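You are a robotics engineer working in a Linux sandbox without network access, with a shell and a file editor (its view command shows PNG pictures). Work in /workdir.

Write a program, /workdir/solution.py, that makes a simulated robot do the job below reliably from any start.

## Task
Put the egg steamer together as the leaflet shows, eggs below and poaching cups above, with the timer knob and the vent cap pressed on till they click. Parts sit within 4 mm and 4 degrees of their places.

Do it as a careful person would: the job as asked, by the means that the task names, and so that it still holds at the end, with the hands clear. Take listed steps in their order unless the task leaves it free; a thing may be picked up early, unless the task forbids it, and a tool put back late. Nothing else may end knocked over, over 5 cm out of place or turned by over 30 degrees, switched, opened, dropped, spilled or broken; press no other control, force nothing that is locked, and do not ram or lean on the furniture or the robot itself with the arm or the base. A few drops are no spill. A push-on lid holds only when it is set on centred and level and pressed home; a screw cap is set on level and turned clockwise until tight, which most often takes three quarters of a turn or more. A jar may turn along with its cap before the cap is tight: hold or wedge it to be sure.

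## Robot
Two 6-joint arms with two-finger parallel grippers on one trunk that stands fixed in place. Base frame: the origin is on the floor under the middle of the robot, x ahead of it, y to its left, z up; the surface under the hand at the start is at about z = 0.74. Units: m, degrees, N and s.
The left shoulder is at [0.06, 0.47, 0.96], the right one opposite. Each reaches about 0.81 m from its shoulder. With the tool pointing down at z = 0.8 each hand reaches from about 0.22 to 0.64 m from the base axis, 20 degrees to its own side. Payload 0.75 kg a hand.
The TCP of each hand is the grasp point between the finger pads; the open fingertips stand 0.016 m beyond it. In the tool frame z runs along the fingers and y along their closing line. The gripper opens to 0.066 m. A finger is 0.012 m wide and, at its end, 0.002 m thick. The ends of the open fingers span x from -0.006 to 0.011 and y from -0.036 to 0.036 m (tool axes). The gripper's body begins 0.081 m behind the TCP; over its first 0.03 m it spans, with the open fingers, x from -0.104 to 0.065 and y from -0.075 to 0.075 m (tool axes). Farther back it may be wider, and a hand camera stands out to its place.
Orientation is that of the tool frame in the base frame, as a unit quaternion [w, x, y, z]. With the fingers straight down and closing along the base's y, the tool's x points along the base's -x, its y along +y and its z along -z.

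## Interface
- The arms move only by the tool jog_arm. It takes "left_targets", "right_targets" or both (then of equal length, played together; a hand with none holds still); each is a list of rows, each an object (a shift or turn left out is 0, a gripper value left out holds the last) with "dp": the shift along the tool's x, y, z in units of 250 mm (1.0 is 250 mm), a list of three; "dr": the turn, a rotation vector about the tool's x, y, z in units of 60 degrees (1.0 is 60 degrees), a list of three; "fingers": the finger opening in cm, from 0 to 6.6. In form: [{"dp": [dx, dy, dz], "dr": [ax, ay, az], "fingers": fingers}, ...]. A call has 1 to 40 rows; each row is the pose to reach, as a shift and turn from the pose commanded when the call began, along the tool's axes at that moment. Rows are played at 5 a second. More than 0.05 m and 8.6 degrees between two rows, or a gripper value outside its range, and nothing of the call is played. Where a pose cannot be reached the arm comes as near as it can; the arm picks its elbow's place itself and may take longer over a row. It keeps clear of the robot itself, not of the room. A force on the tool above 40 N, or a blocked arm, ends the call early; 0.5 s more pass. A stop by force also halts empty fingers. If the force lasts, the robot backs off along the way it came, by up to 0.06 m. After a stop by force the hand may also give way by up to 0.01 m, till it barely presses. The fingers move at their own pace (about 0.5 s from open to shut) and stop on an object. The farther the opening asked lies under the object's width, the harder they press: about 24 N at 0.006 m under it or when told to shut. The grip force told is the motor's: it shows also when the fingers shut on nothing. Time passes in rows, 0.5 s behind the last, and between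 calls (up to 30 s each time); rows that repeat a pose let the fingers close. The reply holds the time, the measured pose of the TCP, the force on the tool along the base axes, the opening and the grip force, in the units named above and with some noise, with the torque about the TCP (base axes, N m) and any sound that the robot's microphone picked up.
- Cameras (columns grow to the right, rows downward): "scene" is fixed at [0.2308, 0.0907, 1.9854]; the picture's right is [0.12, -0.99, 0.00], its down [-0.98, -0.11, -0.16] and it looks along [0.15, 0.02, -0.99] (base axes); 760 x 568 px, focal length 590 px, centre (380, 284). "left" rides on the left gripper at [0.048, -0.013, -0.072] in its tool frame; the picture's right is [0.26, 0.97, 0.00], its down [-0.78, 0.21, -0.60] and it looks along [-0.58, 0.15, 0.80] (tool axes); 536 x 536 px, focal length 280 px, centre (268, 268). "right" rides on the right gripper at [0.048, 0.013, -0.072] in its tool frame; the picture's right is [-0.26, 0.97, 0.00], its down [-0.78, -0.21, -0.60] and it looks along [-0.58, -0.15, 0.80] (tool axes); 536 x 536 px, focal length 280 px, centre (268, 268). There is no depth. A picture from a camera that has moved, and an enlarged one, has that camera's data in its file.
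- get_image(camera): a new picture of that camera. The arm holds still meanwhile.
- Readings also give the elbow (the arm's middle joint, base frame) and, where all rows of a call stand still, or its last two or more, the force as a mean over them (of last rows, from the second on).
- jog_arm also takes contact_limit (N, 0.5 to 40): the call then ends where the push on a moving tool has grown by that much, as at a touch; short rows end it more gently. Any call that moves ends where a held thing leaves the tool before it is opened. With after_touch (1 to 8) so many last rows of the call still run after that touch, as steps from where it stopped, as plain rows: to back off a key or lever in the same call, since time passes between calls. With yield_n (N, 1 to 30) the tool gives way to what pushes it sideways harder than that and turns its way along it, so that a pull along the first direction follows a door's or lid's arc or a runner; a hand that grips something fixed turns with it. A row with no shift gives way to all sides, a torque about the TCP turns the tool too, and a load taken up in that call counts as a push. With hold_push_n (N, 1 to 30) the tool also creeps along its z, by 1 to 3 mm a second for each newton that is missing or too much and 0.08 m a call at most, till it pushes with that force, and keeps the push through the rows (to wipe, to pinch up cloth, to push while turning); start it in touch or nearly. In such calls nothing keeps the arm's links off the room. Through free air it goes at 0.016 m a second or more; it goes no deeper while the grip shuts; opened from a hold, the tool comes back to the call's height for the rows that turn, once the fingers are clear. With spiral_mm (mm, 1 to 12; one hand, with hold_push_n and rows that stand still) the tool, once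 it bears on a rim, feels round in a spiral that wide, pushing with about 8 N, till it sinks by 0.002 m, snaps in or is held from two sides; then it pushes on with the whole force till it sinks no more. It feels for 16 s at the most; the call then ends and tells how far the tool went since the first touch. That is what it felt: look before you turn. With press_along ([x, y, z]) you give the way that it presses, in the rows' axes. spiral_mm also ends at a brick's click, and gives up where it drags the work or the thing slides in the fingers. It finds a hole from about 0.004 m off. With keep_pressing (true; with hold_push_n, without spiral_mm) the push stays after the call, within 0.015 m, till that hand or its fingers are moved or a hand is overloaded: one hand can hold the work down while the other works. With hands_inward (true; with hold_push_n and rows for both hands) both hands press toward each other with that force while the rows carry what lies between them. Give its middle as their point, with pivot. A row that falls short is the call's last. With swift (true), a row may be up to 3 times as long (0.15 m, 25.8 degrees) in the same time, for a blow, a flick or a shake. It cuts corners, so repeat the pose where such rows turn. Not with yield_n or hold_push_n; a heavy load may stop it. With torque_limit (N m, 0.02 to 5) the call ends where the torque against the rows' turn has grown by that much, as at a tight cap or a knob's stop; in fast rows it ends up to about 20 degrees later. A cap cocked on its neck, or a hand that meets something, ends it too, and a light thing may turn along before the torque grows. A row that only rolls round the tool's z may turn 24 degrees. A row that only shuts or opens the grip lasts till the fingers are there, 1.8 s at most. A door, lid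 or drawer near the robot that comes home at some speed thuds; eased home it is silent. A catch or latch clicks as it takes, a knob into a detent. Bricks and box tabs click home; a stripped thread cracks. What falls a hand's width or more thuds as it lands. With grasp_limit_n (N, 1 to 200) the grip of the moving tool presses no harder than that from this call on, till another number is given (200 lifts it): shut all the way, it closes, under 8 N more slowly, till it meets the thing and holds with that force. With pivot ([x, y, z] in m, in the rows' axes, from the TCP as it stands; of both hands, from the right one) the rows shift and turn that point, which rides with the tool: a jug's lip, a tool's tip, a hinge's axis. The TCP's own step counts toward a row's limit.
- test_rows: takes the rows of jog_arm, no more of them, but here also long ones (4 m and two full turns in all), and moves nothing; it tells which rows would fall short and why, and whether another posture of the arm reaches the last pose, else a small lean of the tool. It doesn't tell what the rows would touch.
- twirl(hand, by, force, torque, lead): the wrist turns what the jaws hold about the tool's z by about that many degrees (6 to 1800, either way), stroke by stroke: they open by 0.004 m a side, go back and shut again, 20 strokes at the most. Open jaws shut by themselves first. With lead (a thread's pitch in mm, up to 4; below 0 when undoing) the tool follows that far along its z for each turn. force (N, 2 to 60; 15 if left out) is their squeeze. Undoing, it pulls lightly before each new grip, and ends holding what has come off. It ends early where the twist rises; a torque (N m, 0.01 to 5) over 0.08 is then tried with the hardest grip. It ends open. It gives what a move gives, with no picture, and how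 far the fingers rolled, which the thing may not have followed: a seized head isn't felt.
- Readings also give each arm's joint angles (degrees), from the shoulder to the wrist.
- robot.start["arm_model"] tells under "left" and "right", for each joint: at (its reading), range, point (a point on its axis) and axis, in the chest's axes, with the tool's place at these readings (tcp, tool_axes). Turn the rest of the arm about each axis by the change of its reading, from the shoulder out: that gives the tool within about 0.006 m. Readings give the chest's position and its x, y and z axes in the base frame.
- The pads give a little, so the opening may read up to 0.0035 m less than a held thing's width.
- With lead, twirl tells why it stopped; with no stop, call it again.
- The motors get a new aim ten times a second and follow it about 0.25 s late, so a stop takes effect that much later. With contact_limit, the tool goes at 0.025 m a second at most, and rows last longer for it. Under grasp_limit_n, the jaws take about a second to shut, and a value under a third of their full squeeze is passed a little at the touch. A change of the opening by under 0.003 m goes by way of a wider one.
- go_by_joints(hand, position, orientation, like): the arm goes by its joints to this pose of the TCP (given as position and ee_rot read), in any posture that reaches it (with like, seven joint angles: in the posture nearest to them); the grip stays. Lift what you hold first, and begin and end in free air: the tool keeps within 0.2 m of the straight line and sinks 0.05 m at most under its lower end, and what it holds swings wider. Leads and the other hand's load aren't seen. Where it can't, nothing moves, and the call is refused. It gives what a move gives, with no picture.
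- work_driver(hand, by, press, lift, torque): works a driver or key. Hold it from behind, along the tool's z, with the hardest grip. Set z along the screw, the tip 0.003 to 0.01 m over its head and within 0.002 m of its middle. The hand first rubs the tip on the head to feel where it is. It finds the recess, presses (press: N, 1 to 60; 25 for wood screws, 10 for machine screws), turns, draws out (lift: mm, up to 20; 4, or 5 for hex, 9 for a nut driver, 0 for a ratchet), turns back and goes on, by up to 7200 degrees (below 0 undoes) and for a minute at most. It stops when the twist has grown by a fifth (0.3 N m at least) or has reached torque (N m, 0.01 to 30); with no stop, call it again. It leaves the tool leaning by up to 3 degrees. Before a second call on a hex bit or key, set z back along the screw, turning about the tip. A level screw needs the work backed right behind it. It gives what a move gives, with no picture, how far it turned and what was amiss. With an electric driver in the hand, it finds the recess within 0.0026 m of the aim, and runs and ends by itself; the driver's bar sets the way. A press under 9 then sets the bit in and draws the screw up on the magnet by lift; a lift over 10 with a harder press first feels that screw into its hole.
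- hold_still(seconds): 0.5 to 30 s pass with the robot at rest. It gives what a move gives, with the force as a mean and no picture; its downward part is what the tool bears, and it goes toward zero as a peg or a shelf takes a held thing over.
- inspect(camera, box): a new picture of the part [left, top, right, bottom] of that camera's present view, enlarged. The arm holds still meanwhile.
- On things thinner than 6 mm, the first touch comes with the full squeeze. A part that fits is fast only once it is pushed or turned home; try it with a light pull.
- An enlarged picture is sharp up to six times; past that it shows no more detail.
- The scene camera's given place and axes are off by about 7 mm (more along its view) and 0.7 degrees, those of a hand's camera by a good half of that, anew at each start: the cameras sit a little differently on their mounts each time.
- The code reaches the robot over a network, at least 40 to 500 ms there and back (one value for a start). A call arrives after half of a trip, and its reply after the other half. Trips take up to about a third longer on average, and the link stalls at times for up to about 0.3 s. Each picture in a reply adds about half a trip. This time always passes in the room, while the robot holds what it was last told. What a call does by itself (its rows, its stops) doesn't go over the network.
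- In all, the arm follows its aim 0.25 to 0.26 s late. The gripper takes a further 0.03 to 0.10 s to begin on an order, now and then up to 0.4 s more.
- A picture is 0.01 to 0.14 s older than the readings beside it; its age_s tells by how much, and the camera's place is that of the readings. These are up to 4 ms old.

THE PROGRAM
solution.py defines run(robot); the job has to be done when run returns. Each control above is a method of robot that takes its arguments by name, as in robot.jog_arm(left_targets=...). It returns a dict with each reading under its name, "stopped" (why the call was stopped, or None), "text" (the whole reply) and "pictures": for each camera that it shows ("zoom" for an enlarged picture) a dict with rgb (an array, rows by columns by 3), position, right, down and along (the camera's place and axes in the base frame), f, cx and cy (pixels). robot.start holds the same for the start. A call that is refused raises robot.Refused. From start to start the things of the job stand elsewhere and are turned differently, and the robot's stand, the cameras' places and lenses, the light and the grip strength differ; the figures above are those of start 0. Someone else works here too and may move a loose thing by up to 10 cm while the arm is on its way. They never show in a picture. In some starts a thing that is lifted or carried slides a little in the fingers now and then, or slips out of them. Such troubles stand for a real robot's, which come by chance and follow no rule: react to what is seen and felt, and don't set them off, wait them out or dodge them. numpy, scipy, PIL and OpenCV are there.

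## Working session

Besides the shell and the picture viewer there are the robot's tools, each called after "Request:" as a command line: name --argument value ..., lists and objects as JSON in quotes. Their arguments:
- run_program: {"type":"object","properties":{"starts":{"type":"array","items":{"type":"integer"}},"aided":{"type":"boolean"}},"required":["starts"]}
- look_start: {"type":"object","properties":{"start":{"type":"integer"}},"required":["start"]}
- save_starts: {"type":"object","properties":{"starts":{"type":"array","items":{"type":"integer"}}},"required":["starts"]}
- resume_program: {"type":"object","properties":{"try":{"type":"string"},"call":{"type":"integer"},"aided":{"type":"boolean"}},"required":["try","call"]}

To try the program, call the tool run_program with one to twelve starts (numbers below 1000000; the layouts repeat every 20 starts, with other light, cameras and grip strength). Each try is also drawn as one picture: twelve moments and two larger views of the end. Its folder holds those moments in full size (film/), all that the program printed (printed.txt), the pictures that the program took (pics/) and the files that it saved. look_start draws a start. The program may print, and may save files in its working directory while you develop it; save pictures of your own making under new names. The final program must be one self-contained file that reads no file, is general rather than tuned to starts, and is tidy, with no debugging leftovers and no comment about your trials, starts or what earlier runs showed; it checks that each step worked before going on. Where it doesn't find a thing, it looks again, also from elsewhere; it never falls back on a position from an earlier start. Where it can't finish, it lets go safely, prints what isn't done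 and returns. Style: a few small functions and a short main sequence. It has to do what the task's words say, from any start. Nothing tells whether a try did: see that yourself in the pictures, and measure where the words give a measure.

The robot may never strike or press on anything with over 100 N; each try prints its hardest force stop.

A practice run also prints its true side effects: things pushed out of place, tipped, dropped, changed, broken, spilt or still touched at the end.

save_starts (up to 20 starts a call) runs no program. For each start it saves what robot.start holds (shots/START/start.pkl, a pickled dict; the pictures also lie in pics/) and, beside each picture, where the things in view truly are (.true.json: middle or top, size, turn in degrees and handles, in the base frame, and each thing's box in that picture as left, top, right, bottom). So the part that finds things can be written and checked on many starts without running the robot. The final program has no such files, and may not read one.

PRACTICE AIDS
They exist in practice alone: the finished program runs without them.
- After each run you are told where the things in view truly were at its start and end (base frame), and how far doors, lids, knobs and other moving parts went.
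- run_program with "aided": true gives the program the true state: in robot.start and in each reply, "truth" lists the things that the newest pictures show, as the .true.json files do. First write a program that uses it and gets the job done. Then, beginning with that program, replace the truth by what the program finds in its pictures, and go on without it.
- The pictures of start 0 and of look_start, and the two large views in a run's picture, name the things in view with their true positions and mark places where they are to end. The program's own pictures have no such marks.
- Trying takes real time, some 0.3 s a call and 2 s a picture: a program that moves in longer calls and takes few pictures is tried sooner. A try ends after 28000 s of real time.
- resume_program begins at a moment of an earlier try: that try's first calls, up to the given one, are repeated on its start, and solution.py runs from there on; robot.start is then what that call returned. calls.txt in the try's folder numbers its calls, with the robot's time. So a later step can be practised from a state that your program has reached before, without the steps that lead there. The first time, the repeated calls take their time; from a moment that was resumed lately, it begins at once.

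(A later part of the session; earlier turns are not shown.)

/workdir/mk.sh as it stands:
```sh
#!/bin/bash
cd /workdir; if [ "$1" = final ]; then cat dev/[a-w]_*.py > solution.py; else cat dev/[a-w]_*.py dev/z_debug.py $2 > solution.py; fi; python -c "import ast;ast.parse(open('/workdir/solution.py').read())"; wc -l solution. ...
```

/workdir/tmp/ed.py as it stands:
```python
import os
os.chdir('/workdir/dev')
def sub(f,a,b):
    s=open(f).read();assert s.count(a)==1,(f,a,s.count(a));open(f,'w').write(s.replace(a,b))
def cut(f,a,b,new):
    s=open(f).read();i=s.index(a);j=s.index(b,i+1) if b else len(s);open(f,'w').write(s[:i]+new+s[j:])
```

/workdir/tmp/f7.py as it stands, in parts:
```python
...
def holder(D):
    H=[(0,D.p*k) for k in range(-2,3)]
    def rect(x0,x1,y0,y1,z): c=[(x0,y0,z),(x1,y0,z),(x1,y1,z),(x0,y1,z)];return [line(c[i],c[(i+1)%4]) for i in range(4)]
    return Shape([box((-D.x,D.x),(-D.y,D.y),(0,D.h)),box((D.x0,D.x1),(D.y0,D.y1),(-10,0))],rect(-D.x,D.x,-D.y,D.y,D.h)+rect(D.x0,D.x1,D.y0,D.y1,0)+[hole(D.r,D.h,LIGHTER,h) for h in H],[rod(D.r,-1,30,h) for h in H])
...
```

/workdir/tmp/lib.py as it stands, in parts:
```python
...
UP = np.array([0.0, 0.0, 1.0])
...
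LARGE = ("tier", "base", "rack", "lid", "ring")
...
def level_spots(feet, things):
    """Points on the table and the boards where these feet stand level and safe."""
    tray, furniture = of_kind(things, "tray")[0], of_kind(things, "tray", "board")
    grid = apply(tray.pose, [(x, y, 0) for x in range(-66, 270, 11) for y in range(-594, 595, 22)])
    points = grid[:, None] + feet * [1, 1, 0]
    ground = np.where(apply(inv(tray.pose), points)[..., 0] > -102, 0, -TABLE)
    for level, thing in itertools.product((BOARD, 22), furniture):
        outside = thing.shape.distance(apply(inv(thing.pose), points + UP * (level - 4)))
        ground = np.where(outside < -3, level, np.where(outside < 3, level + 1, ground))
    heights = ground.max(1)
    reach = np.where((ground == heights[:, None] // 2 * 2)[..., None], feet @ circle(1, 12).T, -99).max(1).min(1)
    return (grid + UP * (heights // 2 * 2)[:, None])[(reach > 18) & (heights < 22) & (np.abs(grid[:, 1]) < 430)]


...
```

```bash
cd /workdir/tmp; sed -n '/^def level_spots/,/^def hardest/p' dev_022/j_plan.py; cat o1.txt o2.txt | cut -c1-420
```

```text
def level_spots(feet, things):
    """Points on the table, the boards and the holder where these feet stand level and safe."""
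    tray, furniture = of_kind(things, "tray")[0], of_kind(things, "tray", "board")
    grid = apply(tray.pose, [(x, y, 0) for x in range(-66, 270, 11) for y in range(-594, 595, 22)])
    points = grid[:, None] + feet * [1, 1, 0]
    ground = np.where(apply(inv(tray.pose), points)[..., 0] > -102, 0, -TABLE)
    for level, thing in itertools.product((BOARD, 22), furniture):
        outside = thing.shape.distance(apply(inv(thing.pose), points + UP * (level - 4)))
        ground = np.where(outside < -3, level, np.where(outside < 3, level + 1, ground))
    heights = ground.max(1)
    reach = np.where((ground == heights[:, None] // 2 * 2)[..., None], feet @ circle(1, 12).T, -99).max(1).min(1)
    return (grid + UP * (heights // 2 * 2)[:, None])[(reach > 18) & (np.abs(grid[:, 1]) < 430)]


def rests(thing, things):
    """Stops, well spread, where a part can be left for a while."""
    kind, others, found = thing.kind, without(things, thing), []
    parts = without(others, *of_kind(others, "tray", "board"))
    price = np.array([BLOCKER_COST / 2 if can_give_way(part) and kind in LARGE else 99 for part in parts])
    upright = [rot_z(angle) for angle in range(0, SYMMETRY.get(kind, 1), 24)]
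    lying = [] if kind in LARGE else [turn(polar(LYING[kind], angle)) for angle in range(0, 360, 45)]
    for attitude in upright + lying:
        skin, on_side = apply(attitude, thing.shape.skin - UP * MIDDLE[kind]), tilt(attitude) > 1
        bottom = skin[:, 2].min()
        if kind == "egg" and not on_side:
            spots = apply(of_kind(things, "tray")[0].pose, [(*at, 22 - EGG_SINK) for at in HOLDER_HOLES])
        else:
            spots = level_spots(skin[skin[:, 2] < bottom + 1] if kind in LARGE else circle(24, 12), others)
        poses = np.array([shift(spot - UP * bottom) for spot in spots]) @ attitude @ shift(0, 0, -MIDDLE[kind])
        room = gaps(poses, thing.shape.skin, parts, 45)[:, :-1]
        costs = (room < 7) @ price + 12 / np.where(room < 7, 45, room).min(1) + 3 * on_side
        for _ in range(7 if on_side else 60):
            best = costs.argmin()
            if costs[best] < 30:
                found.append(Stop(poses[best], depth=2, cost=costs[best]))
            costs[norm(spots - spots[best], axis=1) < (130 if on_side else 50)] = 99
    return found


def hardest_seat(bench, kind):
20 99s knob: l30/29=10 beaker: r13/14~ l42/44=9 rack: l19/19=3 egg: l14/29=5 l48/47=9 l19/12u l46/47=8 r38/50> l12/11=4 r38/50> l6/5=4 SL2 ring: l3/3=2 tier: r4/3> l32/31=3 cup: l19/38=5 l35/35=6 l14/14=3 l9/8=3 SL3 lid: r3/4> l32/31=3 cap: r8/8> l27/26=15 SL10
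21 101s [egg]l0/0> [egg]r2/3> knob: r18/18=7 beaker: r33/33=4 rack: l16/23=3 egg: l36/36=7 r45/45=10 l18/18=6 l32/56=9 l3/8u l59/35=9 SL2 ring: l3/3=2 tier: r56/56=8 cup: l35/36=5 r41/42=6 l14/14=3 l3/5~ l45/35=5 SL3 lid: r60/60=8 cap: r1/0> l30/29=16 SL10
22 140s [egg]r0/0> [egg]r0/0> [egg]l0/0> knob: r0/0=4 beaker: r11/12=2 rack: l20/19=3 egg: l1/39=5 r24/24=6 l15/14=5 l21/21=6 r3/7u l55/39=9 SL2 ring: l3/3=2 tier: r36/36=4 cup: l33/33=5 r23/24=3 l14/15=3 l17/17=3 SL3 lid: r35/36=4 cap: r1/2> l30/30=16 SL10
23 179s knob: r26/27=9 beaker: r42/42=6 rack: l11/11=2 egg: l22/23=6 l45/44=10 l22/65=13 r34/54=9 [cup]l8/8> l4/10u l59/35=10 SL2 ring: l3/3=2 tier: r3/3> l48/47=6 cup: l2/26=4 l32/32=4 l9/8=2 l5/5=3 SL2 lid: r7/8> l24/23=2 cap: r21/21>(m0.6) l23/23=14 SL10
24 181s [egg]l0/0> knob: r0/0=5 beaker: r18/18=3 rack: l40/39=5 egg: r50/51=11 l32/32=5 r27/27=6 r29/30=7 l48/57=22 SL3 ring: l27/28=4 tier: r32/32=4 cup: r25/45=7 l29/29=4 r23/24=4 l16/32=4 SL4 lid: r36/36=4 cap: r0/0> r39/39=16 SL12
25 84s knob: r21/21=6 beaker: r35/36=4 rack: l20/19=3 egg: l33/32=7 r44/45=10 l35/54=9 l26/59=17 r19/8u l50/44=10 SL2 ring: l3/4=2 tier: r55/56=8 cup: l35/35=5 r41/42=6 l15/14=3 l6/11=3 SL3 lid: r60/60=8 cap: r0/0> l30/29=16 SL10
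26 160s knob: r0/0=5 beaker: r0/0=1 rack: l0/0> r40/40=4 egg: r41/42=8 r45/60=30(m0.6) r7/0u r46/48=8 r10/1u r41/54=8 l56/56>(m0.6) r18/18=5 SL3 ring: [cup]l8/9> l7/8> r28/28=3 tier: r31/32=4 cup: r27/45=5 r25/51=6 r23/24=4 l3/3> r18/18=3 SL4 lid: r35/36=4 cap: r35/36=24(m0.6) SL11
27 114s [egg]l0/0> knob: r3/3=5 beaker: r21/21=3 rack: l33/39=5 egg: r34/54=10 l32/32=7 r30/30=6 l33/53=10 r31/54=14 SL3 ring: l31/31=4 tier: r35/36=4 cup: r50/51=9 l33/32=5 r30/30=4 l29/29=5 SL4 lid: r33/40=4 cap: r0/0> r41/42=16 SL12
28 91s [egg]r3/3> knob: r18/17=8 beaker: r33/32=4 rack: l13/19=3 egg: l35/35=7 r45/44=10 l16/17=5 l12/7u l47/47=8 l23/65=24 SL2 ring: l3/3=2 tier: r55/55=7 cup: l13/38=4 r42/41=6 l15/14=3 l9/11=3 SL3 lid: r56/55=8 cap: l4/29=11 SL10
29 97s knob: r3/2=5 beaker: r27/26=3 rack: l36/35=5 egg: r50/47=13 l33/32=6 r29/30=6 l23/26u r50/44=9 l44/44=21 SL3 ring: l27/27=3 tier: r36/35=4 cup: r47/47=8 l29/29=4 r27/26=4 l29/29=4 SL4 lid: r39/39=4 cap: r4/5> r41/41=16 SL12
30 140s knob: r0/0=4 beaker: r12/12=2 rack: l19/19=3 egg: slide[-10.9 -30.1]=10 l55/56=48(m0.6) l14/14=4 r14/15=4 r1/27=4 l4/45=6 SL2 ring: l7/8=2 tier: r24/24=3 cup: r6/36=4 l14/14=3 l14/14=3 r42/42=7 SL3 lid: r27/28=3 cap: r30/30=24 SL10
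31 66s knob: r3/3=5 beaker: r17/18=3 rack: l35/36=4 egg: r50/51=10 l29/59=11 l9/0u r50/45=9 l49/54=11 l7/1u r46/48=10 SL3 ring: l27/27=3 tier: r32/32=4 cup: r24/45=6 l9/29=4 r24/24=3 r20/21=4 SL4 lid: r36/36=4 cap: r39/39=23(m0.6) SL12
32 125s [egg]r3/3> knob: r36/36> l32/33=10 beaker: l44/45=7 rack: l11/20=3 egg: l30/30=6 l48/48=10 l19/18=5 r28/60> l12/12=4 l25/4u(m0.6) l46/48=9 SL2 ring: l3/3=2 tier: [cap]r13/24> r4/3> l32/32=3 cup: l29/30=5 l29/30=5 l14/15=3 l11/45=5 SL2 lid: r7/8> l32/32=3 cap: r0/0> l27/27=15 SL10
33 187s [egg]l1/0> [egg]r11/12> knob: r36/35=12 beaker: r44/44=6 rack: l11/11=2 egg: l24/23=4 l20/20=9 l10/11=4 l9/8=4 l6/5=4 SL2 ring: l3/3=2 tier: r0/0> l28/27=3 cup: l26/26=4 l26/26=4 l9/8=2 l7/12~ l36/44=6 SL2 lid: r11/12> l28/27=3 cap: l39/38=28 SL10
34 279s [egg]l0/0> knob: [cup]r3/2> [cup]r2/2> [cup]r2/2> [cup]r2/2> [cup]r2/2> [cup]r2/2> [cup]r2/2> [cup]r2/2> [cup]r2/2> [cup]r2/2> FAIL the knob does not come to sit right
35 177s [egg]r0/0> [egg]r0/0> knob: r0/0>(m0.6) l56/57=32(m0.6) beaker: r32/33=5 rack: [cup]l0/0> [cup]l6/14> l0/0> r28/28=3 egg: r39/39=7 r41/42=9 r32/33=8 r15/15=5 r5/1u r50/45=8 SL3 ring: l0/0> r44/44=7 tier: r27/28=3 cup: r39/39=5 r42/42=7 l3/3> r21/21=3 l3/3> r15/15=3 SL3 lid: r31/32=3 cap: r33/33=26(m0.6) SL11
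36 160s knob: r3/3=5 beaker: r18/18=2 rack: l40/39=5 egg: r28/45=11 l33/32=7 r27/27=6 l11/9u l46/47=8 l49/61u(m0.6) r46/47=10 SL3 ring: l31/31=4 tier: r36/36=4 cup: r48/48=7 l10/32=4 r5/24=4 l29/29=6 SL4 lid: r36/36=4 cap: l0/2>(m0.6) r39/39=17 SL12
37 82s knob: r3/3=5 beaker: r18/18=3 rack: l40/40=5 egg: r13/51=13 l7/36=5 r17/45=14 l41/48=9 r28/57=13 SL3 ring: l31/32=4 tier: r36/36=4 cup: r48/48=8 l15/33=4 r24/24=4 l13/33=4 SL4 lid: r40/40=4 cap: r5/5> r39/39=16 SL12
38 84s [egg]l0/0> knob: r18/18=8 beaker: r36/36=4 rack: l20/20=3 egg: l33/33=6 r48/48=10 l36/54=8 l42/62=18 r16/10u l46/48=11 SL2 ring: l3/4=2 tier: r55/56=8 cup: l10/39=4 r44/45=6 l14/15=3 l11/12=3 SL3 lid: r60/60=8 cap: r17/17> l30/30=16 SL10
39 83s [egg]r0/0> [egg]r0/0> knob: r0/0=4 beaker: r5/6=2 rack: l0/0> r48/48=7 egg: r24/24=5 r48/48=10 r12/12=4 l34/54=8 l44/51>(m0.6) r6/6=4 SL2 ring: l0/0> r44/44=7 tier: r16/16=3 cup: r27/27=4 r24/24=4 r8/9=2 r27/27=5 SL2 lid: r19/20=2 cap: r30/30=21(m0.6) SL10
```

```bash
cd /workdir/tmp; cat > fx.py <<'E'
from ed import *
sub('j_plan.py','''def level_spots(feet, things):
    """Points on the table and the boards where these feet stand level and safe."""''','''def level_spots(feet, things):
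    """Points on the table and the boards where these feet stand level and safe; wide ones may bridge the holder."""''')
sub('j_plan.py','''    return (grid + UP * (heights // 2 * 2)[:, None])[(reach > 18) & (heights < 22) & (np.abs(grid[:, 1]) < 430)]''',
'''    safe = (reach > 18) & ((heights < 22) | (np.ptp(feet[:, 0]) > 100)) & (np.abs(grid[:, 1]) < 430)
    return (grid + UP * (heights // 2 * 2)[:, None])[safe]''')
E
python3 fx.py; cat ../dev/[a-w]_*.py > lib.py; export NOCAT=1 OMP_NUM_THREADS=1 OPENBLAS_NUM_THREADS=1; (python3 p1.py 34 & python3 p1.py 35; wait)
```

```text
34 124s [egg]l0/0> knob: [cup]r3/2> l54/53=30(m0.6) beaker: l36/35=4 rack: l0/0> r63/63=15 egg: r29/30=6 r33/32=8 r27/27=6 r45/44=12 l22/24> r6/6=4 SL2 ring: [cup]l0/0> l0/0> r4/4=2 tier: r20/20=3 cup: r3/29=4 r30/30=5 r32/33=5 l0/0> r12/12=2 SL2 lid: r23/24=2 cap: r25/27=21 SL10
35 126s [egg]r0/0> [egg]r0/0> knob: r0/0>(m0.6) l56/57=32(m0.6) beaker: r32/33=5 rack: [cup]l0/0> [cup]l6/14> l0/0> r28/28=3 egg: r39/39=7 r41/42=9 r32/33=8 r15/15=5 r5/1u r50/45=8 SL3 ring: l15/16> r8/8=2 tier: r27/28=3 cup: r39/39=5 r42/42=7 l3/3> r21/21=3 l3/3> r15/15=3 SL3 lid: r31/32=3 cap: r33/33=26(m0.6) SL11
```

```bash
cd /workdir; cat dev/h_find.py dev/b_shape.py
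```

```text
# ---------------------------------------------------------------- finding the parts

# How each part shows from above: the least and greatest radius of its outline, the circle (radius, height
# over its middle) on which its colour is taken, and that colour against the wood as log R/G, log B/G, log sum.
LOOKS = {
    "base": ((86, 92), (87, 15), (-0.21, 0.23, 0.5)), "rack": ((73, 77), (25, -3), (-0.23, 0.32, -0.6)),
    "tier": ((88, 93), (74, 0), (-0.24, 0.26, 0.65)), "ring": ((80, 87), (84, 0), (-0.16, 0.23, -0.2)),
    "lid": ((82, 92), (62, -10), (-0.23, 0.3, 0.15)), "egg": ((20, 29), (14, 0), (0.13, -0.05, 0.05)),
    "cup": ((17, 27), (9, 0), (0.58, 0.24, -0.65)), "beaker": ((18, 32), (9, 15), (-0.55, 0.56, -0.5)),
    "cap": ((12, 17), (6, 0), (0.67, 0.23, -0.1)), "knob": ((15, 21), (9, 0), (-0.24, 0.35, -0.65)),
}
FURNITURE = {"leaflet": (1, 740), "tray": (1, 400), "board": (2, 490)}  # how many, and about how far ahead
LYING = {"egg": 95, "cup": 81, "beaker": 88, "cap": 90, "knob": 90}  # the tilt of a part on its side
LARGE = ("tier", "base", "rack", "lid", "ring")
WORKTOP = np.stack(np.meshgrid(np.arange(200.0, 800, 2), np.arange(-720.0, 720, 2), [TABLE], indexing="ij"), -1)[:, :, 0]


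def of_kind(things, *kinds):
    return [thing for thing in things if thing.kind in kinds]


def tints(colours):
    return np.log(np.stack([colours[..., 0] / colours[..., 1], colours[..., 2] / colours[..., 1], colours.sum(-1)], -1))


def attitudes(kind):
    """The ways in which a part may rest, as turns about its middle."""
    if kind in FURNITURE:
        return [rot_z(angle) for angle in range(-8, 9, 4)]
    leans = {"egg": (50, 95), "cup": (25, 81, 170), "beaker": (89,), "cap": (30, 90), "knob": (25, 90)}.get(kind, ())
    return ([rot_z(angle) for angle in range(0, SYMMETRY.get(kind, 1), 9 if kind == "base" else 18)]
            + [turn(polar(lean, angle)) for lean in leans for angle in range(0, 360, 60 if 60 < lean < 120 else 90)])


def resting(kind, spot, attitude, things):
    """The pose of a part let down over this spot until it meets the table or a board, if these are near."""
    pose = shift(spot[0], spot[1], TABLE) @ attitude
    if kind in (*FURNITURE, "base"):
        return pose
    pose = pose @ shift(0, 0, -MIDDLE[kind])
    pose[2, 3] += TABLE - apply(pose, SHAPES[kind].skin)[:, 2].min()
    poses = [shift(0, 0, z) @ pose for z in (0, BOARD, 12.5, 22)]
    pose = poses[np.argmax(gaps(poses, SHAPES[kind].skin, of_kind(things, *FURNITURE)).min(1) > -3)]
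    above = spot[2] - apply(pose, UP * MIDDLE[kind])[2]
    return shift(0, 0, above * (above > 20)) @ pose


class Survey:
    """A camera's picture of the table, and the places in it where a part may be."""

    def __init__(self, view):
        self.view = view
        samples = WORKTOP[50:250:4, 135:585:4]
        self.wood = np.median(self.tints(samples)[view.holds(view.project(samples))], axis=0)

    def tints(self, points):
        return tints(self.view.colours(self.view.project(points)))

    def likeness(self, kind, middles):
        """How well the colour at these places suits the part, from 0 to 1."""
        _, (radius, z), tint = LOOKS[kind]
        seen = np.median(self.tints(np.array(middles)[:, None] + circle(radius, 16, z)), axis=1) - self.wood
        spread = np.array([0.06, 0.1, 0.45]) + np.array([0.4, 0.15, 0.9]) * abs(tint[0])
        return 1 / (1 + (((seen - tint) / spread) ** 2).sum(1) ** 2 / 6)

    def roundness(self, kind, plan):
        """For each point of a level plan, how much of an outline of the part's size runs round it."""
        (least, greatest), _, _ = LOOKS[kind]
        picture = cv2.GaussianBlur(self.tints(plan) * np.float32([200, 100, 40]), (0, 0), 0.8)
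        along_x, along_y = np.gradient(picture, axis=(0, 1))
        votes = np.zeros(plan.shape[:2], np.float32)
        for way in np.float32(circle(1, 24)[:12, :2]):
            slope = np.maximum(norm(way[0] * along_x + way[1] * along_y, axis=2)
                               - norm(way[1] * along_x - way[0] * along_y, axis=2), 0)
            for side in (-1, 1):
                steps = {tuple(np.int32(np.round(side * way * r / 2))) for r in range(least, greatest + 1)}
                best = np.max([np.roll(slope, step, (0, 1)) for step in steps], axis=0)
                votes += np.log(0.1 + best ** 2 / (best ** 2 + 10)) / 24
        return np.exp(2 * cv2.GaussianBlur(votes, (0, 0), 1)) * self.view.holds(self.view.project(plan))

    def spots(self, kind):
        """The places where the part may be, the likeliest first."""
        plan = WORKTOP + UP * (MIDDLE[kind] + 5)
        votes = self.roundness(kind, plan + UP * LOOKS[kind][1][1])
        peaks = (votes > 0) & (votes >= cv2.dilate(votes, np.ones((15, 15))))
        return plan[peaks][np.argsort(-votes[peaks] * self.likeness(kind, plan[peaks]))[:60]]

    def candidates(self, kind, things):
        """The likeliest free spots on the table and then, for a small part, those on the large ones."""
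        spots, large = self.spots(kind), of_kind(things, *LARGE)
        free = [spot for spot in spots if vacant(kind, spot, things)]
        yield from free[:2]
        if kind not in LARGE:
            perches = [self.perch(kind, spot, large) for spot in spots[:12] if not vacant(kind, spot, large)]
            yield from [spot for spot in perches if vacant(kind, spot, without(things, *large))][:3]
        yield from free[2:4]

    def perch(self, kind, spot, things):
        """Where the line of sight to a spot comes down on these things."""
        points = spot + np.arange(260, -1, -3)[:, None] * unit(self.view.pose[:3, 3] - spot)
        clear = gaps([shift(point) for point in points], circle(12, 6, -0.8 * MIDDLE[kind]), things).min(1) > 1
        return points[-1 if clear.all() else clear.argmin()]


def vacant(kind, spot, things):
    """Whether a part's middle can be at this spot for the known things."""
    for thing in things:
        apart = norm((spot - thing.middle)[:2])
        if kind == thing.kind and apart < SHAPES[kind].radius:
            return False
        if kind in LOOKS and thing.kind in LOOKS and apart < 0.6 * LOOKS[kind][0][0] + LOOKS[thing.kind][0][0]:
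            return False
    return True


def identify(kind, spot, views, things, guesses=()):
    """The best fit of a thing near a spot, whichever way it rests; guessed poses get the benefit of the doubt."""
    def starts(spot):
        return [Fit(kind, resting(kind, spot, attitude, things), views, spread, things) for attitude in attitudes(kind)]

    def polished(fit):
        return fit.branch(fit.pose, rough=False).refine(20, 12, 6, 4, 2).shake((15, 0, 0), (0, 15, 0))

    spread = [30, 30, 0.1, 0.01, 0.01, 20] if kind in FURNITURE else [20, 20, 6, 20, 20, 20]
    fits = starts(spot)
    if kind in FURNITURE:
        return best_of([fit.search(75) for fit in fits])
    if kind in LARGE:
        middle = fits[0].branch(fits[0].pose, rough=True).search(28).middle
        fits = sorted((fit.refine(20, 12, 6) for fit in starts(middle)), key=lambda fit: fit.score)
        return best_of([fit.refine(10, 5, 3, 2) for fit in fits[-3:]]).shake((6, 0, 0), (0, 6, 0))
    fits = sorted((fit.branch(fit.pose, rough=True).refine(36, 20, 10) for fit in fits), key=lambda fit: fit.score)
    best = best_of(map(polished, fits[-3:]))
    if kind == "egg" or tilt(best.pose) > 60:
        best = best.shake((180, 0, 0)).shake((15, 0, 0), (0, 15, 0))
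    guessed = [polished(Fit(kind, pose, views, spread, things)) for pose in guesses]
    return max([best] + guessed, key=lambda fit: fit.score * (1.03 if fit in guessed else 1)).refine(4, 2)


# ---------------------------------------------------------------- shapes

class Lathe:
    """Solid of revolution from a closed (radius, height) outline, kept as a distance table."""
    CELL = 0.2
    PAD = 25.0

    def __init__(self, outline, at=(0, 0)):
        outline = np.array(outline, float)
        self.at = np.array(at, float)
        self.low = np.array([0.0, outline[:, 1].min() - self.PAD])
        self.high = outline.max(0) + self.PAD
        columns, rows = ((self.high - self.low) / self.CELL).astype(int) + 2
        solid = np.zeros((rows, columns), np.uint8)
        cv2.fillPoly(solid, [np.int32((outline - self.low) / self.CELL * 16)], 1, shift=4)
        self.table = self.CELL * (cv2.distanceTransform(1 - solid, cv2.DIST_L2, 0)
                                  - cv2.distanceTransform(solid, cv2.DIST_L2, 0) + solid)
        pitch = max(7, outline[:, 0].max() / 5)
        corners = cv2.approxPolyDP(np.float32(outline), 0.3, True)[:, 0]
        self.skin = np.vstack([circle(r, int(2 * np.pi * r / pitch) + 1, z) + [*at, 0]
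                               for r, z in subdivided([*corners, corners[0]], 1.5 * pitch)[1:]])

    def __call__(self, p):
        r, z = np.hypot(p[..., 0] - self.at[0], p[..., 1] - self.at[1]), p[..., 2]
        near_r, near_z = np.minimum(r, self.high[0]), np.clip(z, self.low[1], self.high[1])
        row = ((near_z - self.low[1]) / self.CELL + 0.5).astype(int)
        column = (near_r / self.CELL + 0.5).astype(int)
        return self.table[row, column] + np.hypot(r - near_r, z - near_z)


class Block:
    """Convex solid through rectangular sections (z, x0, x1, y0, y1)."""

    def __init__(self, sections, pitch=50):
        corners = [(x, y, z) for z, x0, x1, y0, y1 in sections for x in (x0, x1) for y in (y0, y1)]
        self.planes = np.unique(ConvexHull(corners).equations.round(4), axis=0)
        sides = [subdivided([(x0, y0, z), (x1, y0, z), (x1, y1, z), (x0, y1, z), (x0, y0, z)], pitch)[1:]
                 for z, x0, x1, y0, y1 in subdivided(sections, pitch)]
        z, x0, x1, y0, y1 = sections[-1]
        end = [subdivided([(x, y0, z), (x, y1, z)], pitch)[1:-1] for x in np.arange(x0 + pitch, x1, pitch)]
        self.skin = np.vstack(sides + end)

    def __call__(self, p):
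        return (p @ self.planes[:, :3].T + self.planes[:, 3]).max(-1)


def box(xs, ys, zs, pitch=50):
    return Block([(z, *xs, *ys) for z in zs], pitch)


def rod(radius, bottom, top, at=(0, 0)):
    return Lathe([(0, bottom), (radius, bottom), (radius, top), (0, top)], at)


# An edge maps the eye's place to rows of: point, tangent, outward direction, colour cue.
# The cue weighs the step in log RGB from the outer to the inner side; it has to come out positive.

ANY = (0, 0, 0)
LIGHTER = (6, 6, 6)
REDDER = (5, -5, 0)
BLUER = (-8, 0, 8)
GREYER = (-16, 0, 16)


def edge_rows(points, tangents, outward, cue):
    return np.hstack(np.broadcast_arrays(points, tangents, outward, np.array(cue, float)))


def rim(radius, z, cue, out=(1, 0), at=(0, 0)):
    """A level circle; out is its outward direction as (radial, vertical)."""
    angles = np.linspace(0, 360, int(14 * np.sqrt(round(radius))), endpoint=False)
    rows = edge_rows(polar(radius, angles, z) + [at[0], at[1], 0], polar(1, angles + 90),
                     polar(out[0], angles, out[1]), cue)
    return lambda eye: rows


def hole(radius, z, cue, at=(0, 0)):
    return rim(radius, z, cue, (-1, 0), at)


def line(a, b, cue=ANY, out=UP):
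    a, b = np.array(a, float), np.array(b, float)
    count = int(3 * np.sqrt(round(norm(b - a)))) + 1
    rows = edge_rows(a + (np.arange(count)[:, None] + 0.5) / count * (b - a), unit(b - a), out, cue)
    return lambda eye: rows


def flanks(radius, bottom, top, cue, at=(0, 0)):
    """The two contour lines of an upright cylinder."""
    centre = np.array([at[0], at[1], 0.0])

    def edge(eye):
        eye = eye - centre
        if norm(eye[:2]) < 1.02 * radius:
            return np.empty((0, 12))
        angles = heading(eye) + np.degrees(np.arccos(radius / norm(eye[:2]))) * np.array([1, -1])
        return np.vstack([line(centre + polar(radius, a, bottom), centre + polar(radius, a, top),
                               cue, polar(1, a))(eye) for a in angles])
    return edge


def contour(profile, cue, count=120):
    """The outline of a convex solid of revolution."""
    profile = np.array(profile, float)
    cloud = polar(profile[:, :1], np.arange(0, 360, 4), profile[:, 1:]).reshape(-1, 3)
    middle = cloud.mean(0)

    def edge(eye):
        rays = (cloud - eye) @ swing(UP, middle - eye)[:3, :3]
        flat = np.float32(1000 * rays[:, :2] / np.maximum(rays[:, 2:], 1))
        order = cv2.convexHull(flat, returnPoints=False).ravel()
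        order = np.r_[order, order[0]]
        run = np.r_[0, np.cumsum(norm(np.diff(flat[order], axis=0), axis=1))]

        def along(offset):
            stations = (np.arange(count) + offset) % count / count * run[-1]
            return np.stack([np.interp(stations, run, c) for c in cloud[order].T], -1)
        points = along(0)
        return edge_rows(points, unit(unit(along(0.7) - eye) - unit(along(-0.7) - eye)),
                         unit(points - middle), cue)
    return edge


class Shape:
    """Solids less cuts, with the bold edges that find it in a picture and the details that pin it down.

    Hollows are the spaces inside thin walls; they count as solid for whatever has to keep clear.
    """

    def __init__(self, solids, edges=(), details=(), cuts=(), hollows=(), clear=False):
        self.solids, self.cuts, self.hollows = solids, cuts, hollows
        self.edges, self.details, self.clear = edges, details, clear
        self.skin = np.vstack([solid.skin for solid in solids])
        self.centre = (self.skin.min(0) + self.skin.max(0)) / 2
        self.radius = norm(self.skin - self.centre, axis=1).max()

    def distance(self, points):
        gap = self.solids[0](points)
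        for solid in self.solids[1:]:
            gap = np.minimum(gap, solid(points))
        for cut in self.cuts:
            gap = np.maximum(gap, -cut(points))
        return gap

    def clearance(self, points):
        return np.min([solid(points) for solid in (self.distance, *self.hollows)], axis=0)

    def outline(self, eye, rough):
        return np.vstack([edge(eye) for edge in (self.edges if rough else [*self.edges, *self.details])])

    def hides(self, points, eye, margin=-0.3):
        """Which of the points this solid hides from the eye."""
        rays, towards = unit(eye - points), self.centre - points
        nearest = (rays * towards).sum(1)
        half = np.sqrt(np.maximum((self.radius + 3) ** 2 - (towards ** 2).sum(1) + nearest ** 2, 0))
        run, end = np.maximum(nearest - half, 0.8), np.minimum(nearest + half, norm(eye - points, axis=1) - 15)
        hidden = np.zeros(len(points), bool)
        active = np.flatnonzero((run < end) & (not self.clear))
        for step in range(50):
            if not len(active):
                break
            gap = self.distance(points[active] + rays[active] * run[active, None])
            gap -= np.minimum(margin, 0.2 * run[active] - 0.3 - max(margin, 0))
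            hidden[active] = gap < 0
            run[active] += np.maximum(gap, 0.6 + 0.02 * step)
            active = active[(gap >= 0) & (run[active] < end[active])]
        return hidden
```

```bash
cd /workdir
./mk.sh dev; cp -r dev tmp/dev_024; cat dev/z_debug.py
```

```text
2177 solution.py


# ================================================================ development only
import pickle,time,traceback,builtins,copy
np.set_printoptions(precision=1,suppress=True,linewidth=200)
OUT=open('out.txt','w');DBG=dict(t=0,n=0,truth=None,bench=None,k=0,pic=0)
def say(*a): builtins.print('%6.1f'%DBG['t'],*a,file=OUT,flush=True)
def print(*a):
    say('PRINT',*a)
    if not str(a[0]).startswith('Setback'): builtins.print(*a)
KIND={'steamer base':'base','egg rack':'rack','brown egg':'egg','steam ring':'ring','poaching tier':'tier','poaching cup':'cup','domed lid':'lid','water beaker':'beaker','vent cap':'cap'}
class Spy:
    def __init__(s,r): s.r=r;s.start=r.start;s.Refused=r.Refused
    def __getattr__(s,name):
        def f(**k):
            r=getattr(s.r,name)(**k);DBG['n']+=1;DBG['t']=r.get('time',DBG['t'])
            if r.get('pictures'):
                DBG['pic']+=1
                if k.get('camera')=='scene' and r.get('truth'): DBG['truth']=r['truth']
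            extra=[l for l in r['text'].split('\n') if l and not l.startswith(('time','left_','right_','chest')) and 'joints allow a turn' not in l]
            if name not in('inspect','get_image') and (extra or r['stopped']): say('   TEXT',DBG['n'],name,extra,r['stopped'])
            return r
        return f
def true_base():
    t=[t for t in DBG['truth'] or [] if 'base' in t['name']]
    if t: DBG['tb']=shift(t[0]['centre'][0]*1000,t[0]['centre'][1]*1000,740)@rot_z(t[0]['yaw'])@shift(-35.5,0,0)
    return DBG.get('tb')
def versus(kind,pose):
    T=[t for t in DBG['truth'] or [] if KIND.get(t['name'])==kind];tb=true_base()
    if not T or tb is None: return ''
    c=apply(tb@inv(DBG['bench'].base.pose)@pose,SHAPES[kind].centre);t=min(T,key=lambda t:norm(np.array(t['centre'])*1000-c))
    return 'err %s tilt %.1f/%s'%(c-np.array(t['centre'])*1000,tilt(pose),t.get('tilt'))
def snap(tag,views,thing,pose=None):
    pose=thing.pose if pose is None else pose;ims=[];DBG['k']+=1;b=DBG['bench']
    for v in views:
        im=np.uint8(np.clip(v.rgb-8,0,255))[:,:,::-1].copy()
        for t,P,col in [(b.base,b.base.pose,(255,200,0)),(thing,pose,(0,255,0))]:
            for p in v.project(apply(P,v.visible(t.shape,P,[o for o in without(b.things,t) if o.kind!=t.kind or norm((o.pose-P)[:3,3])>30])[:,:3])): cv2.circle(im,tuple(map(int,p*16)),14,col,-1,cv2.LINE_AA,4)
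        s=480/max(im.shape);im=cv2.resize(im,None,fx=s,fy=s,interpolation=cv2.INTER_AREA);o=np.zeros((480,480,3),np.uint8);o[:im.shape[0],:im.shape[1]]=im[:480,:480];ims.append(o)
    if ims: cv2.imwrite('d%03d_%s_%s.jpg'%(DBG['k'],tag,thing.kind),np.hstack(ims))
    return 'd%03d'%DBG['k']
def state():
    b=DBG['bench'];return dict(things=[(t.kind,t.pose,bool(t.seated)) for t in b.things],q=[a.joints for a in b.arms],errors=[a.errors for a in b.arms],opening=[a.opening for a in b.arms],scene=b.eyes.scene,truth=DBG['truth'],call=DBG['n'],t=DBG['t'],tried=list(b.tried),
        load=[(b.things.index(a.load),a.grasp) if a.load else None for a in b.arms])
LOG=open('log.pkl','wb')
def log(**k): pickle.dump(k,LOG);LOG.flush()
def hook(owner,name):
    def deco(f):
        old=owner[name] if isinstance(owner,dict) else getattr(owner,name)
        new=lambda *a,**k:f(old,*a,**k)
        owner.__setitem__(name,new) if isinstance(owner,dict) else setattr(owner,name,new)
    return deco
GL=globals()
@hook(Eyes,'view')
def _(old,s,*a):
    v=old(s,*a)
    if v: v.id=DBG['pic'];log(what='view',id=v.id,camera=v.camera,pose=v.pose,focal=v.focal,centre=v.centre,**state())
    return v
@hook(Fit,'shake')
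def _(old,s,*a): DBG['fit']=old(s,*a);return DBG['fit']
@hook(GL,'identify')
def _(old,kind,spot,views,things,*a):
    f=old(kind,spot,views,things,*a)
    if kind not in FURNITURE: say('  identify',kind,f.middle,'%.2f'%f.score,(100*f.scores).round(),versus(kind,f.pose),[v.id for v in views],snap('id',views,Thing(kind,f.pose)) if DBG.get('begun') or f.score<LEAST_SCORE[kind]*1.2 else '')
    return f
@hook(Bench,'refit')
def _(old,s,thing,views,*a):
    p=thing.pose;r=old(s,thing,views,*a);f=DBG['fit']
    say('  refit',thing.kind,r,'%.2f'%f.score,(100*f.scores).round(),'moved',f.departure(),versus(thing.kind,f.pose) if len(views)>1 else '',[v.id for v in views],snap('refit',views,thing,f.pose));return r
@hook(Bench,'steamer_views')
def _(old,s,support,*a):
    p,p2=s.base.pose,inv(s.base.pose)@support.pose;V=old(s,support,*a)
    say('  anchor base',to_twist(inv(p)@s.base.pose)[[0,1,5]],support.kind,to_twist(inv(s.base.pose)@support.pose)[[0,1,5]],'drift',*[s.eyes.place(v.camera)[:3,3]-v.pose[:3,3] for v in V]);return V
@hook(Arm,'land')
def _(old,s,pose,point,*a,**k):
    n=DBG['n']
    try: old(s,pose,point,*a,**k)
    finally: say('  land',DBG['n']-n,'miss',apply(s.tool(),point)-apply(pose,point),'q',s.joints.round())
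@hook(Arm,'sink_to')
def _(old,s,pose): old(s,pose);say('  sunk',(s.tool()-pose)[:3,3],'F',s.reply[s.side+'_contact_force'])
@hook(Arm,'touch_down')
def _(old,s,pose): old(s,pose);say('  down',(s.tool()-pose)[:3,3],to_twist(s.tool()@inv(pose))[3:])
@hook(Arm,'give')
def _(old,s,f,p): g=old(s,f,p);say('  give',g,'tip',apply(s.tool(),p),'F',s.reply[s.side+'_contact_force']);return g
@hook(Arm,'grip')
def _(old,s,o,**k): old(s,o,**k);say('  grip',o,'->%.1f'%s.opening,s.reply[s.side+'_finger_force'])
@hook(GL,'aim')
def _(old,b,arm,stop): g=old(b,arm,stop);say('  aim miss',(arm.load.pose-g)[:3,3],to_twist(arm.load.pose@inv(g))[3:]);return g
@hook(GL,'withdraw')
def _(old,arm): say('  withdraw from',arm.tool()[:3,3],'F',arm.reply[arm.side+'_contact_force']);old(arm)
@hook(GL,'pick')
def _(old,b,thing,leg):
    DBG['begun']=1;log(what='pick',**state());say('PICK',thing.kind,leg.arm.side,thing.middle.round(),'tilt %.0f lean %.0f'%(tilt(thing.pose),180-tilt(leg.first)),'call',DBG['n'],'cpu %.0f'%time.process_time());old(b,thing,leg)
@hook(GL,'place')
def _(old,b,leg):
    say('PLACE',leg.arm.load.kind,'seat' if leg.stop.support else 'rest',leg.stop.pose[:3,3].round(),'tilt %.0f lean %.0f'%(tilt(leg.stop.pose),180-tilt(leg.last)),'call',DBG['n']);old(b,leg)
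@hook(GL,'check_seats')
def _(old,b,kind):
    DBG['mis']=[];r=old(b,kind)
    if DBG['mis']: say('CHECK',kind,r,np.array(DBG['mis'][len(SEATS[kind][1])::len(SEATS[kind][1])+1]))
    return r
@hook(GL,'misfit')
def _(old,t,seat):
    m=old(t,seat);DBG['mis'].append(m)
    if len(DBG['mis'])%(len(SEATS[t.kind][1])+1)==0: say('  misfit',to_twist(inv(seat.pose)@t.pose)[:3],'tilt %.1f'%tilt(inv(seat.pose)@t.pose))
    return m
@hook(GL,'slide')
def _(old,b,t,g): log(what='pick',**state());say('SLIDE',t.kind,off_axis(t,b.base),'%.1f'%turn_error(t,b.base.pose),'by',(g-t.pose)[:2,3],'call',DBG['n']);old(b,t,g)
@hook(Arm,'shove')
def _(old,s,pose):
    n=DBG['n'];a=s.tool();old(s,pose);say('  shove',DBG['n']-n,(a-pose)[:3,3],to_twist(a@inv(pose))[3:],'->',(s.tool()-pose)[:3,3],to_twist(s.tool()@inv(pose))[3:],'F',s.reply[s.side+'_contact_force'])
@hook(GL,'assemble')
def _(old,b,kind):
    old(b,kind);say('STEP',kind,*['%s %s %.1f'%(t.kind,off_axis(t,b.base)[:2],turn_error(t,b.base.pose)) for t in b.things if t.seated and t.kind in LARGE],'pics',DBG['pic'])
@hook(GL,'calibrate')
def _(old,eyes,arm,*a): old(eyes,arm,*a);say('calibrated',arm.side,arm.errors)
def final_truth(b):
    b.eyes.view('scene');tb=true_base()
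    for t in DBG['truth'] or []:
        if t['name'] in KIND: say('TRUE',KIND[t['name']],apply(inv(tb),np.array(t['centre'])*1000)-SHAPES[KIND[t['name']]].centre*[0,0,1],'tilt',t.get('tilt'),'yaw',round(t['yaw']-heading(tb[:3,0])))
@hook(Bench,'__init__')
def _(old,s,r): DBG['bench']=s;old(s,r)
@hook(GL,'run')
def _(old,robot):
    log(what='start',start={k:v for k,v in robot.start.items()})
    try: old(Spy(robot));final_truth(DBG['bench'])
    except Exception: say(traceback.format_exc());builtins.print(traceback.format_exc()[-300:])
    say('END cpu',time.process_time())
```

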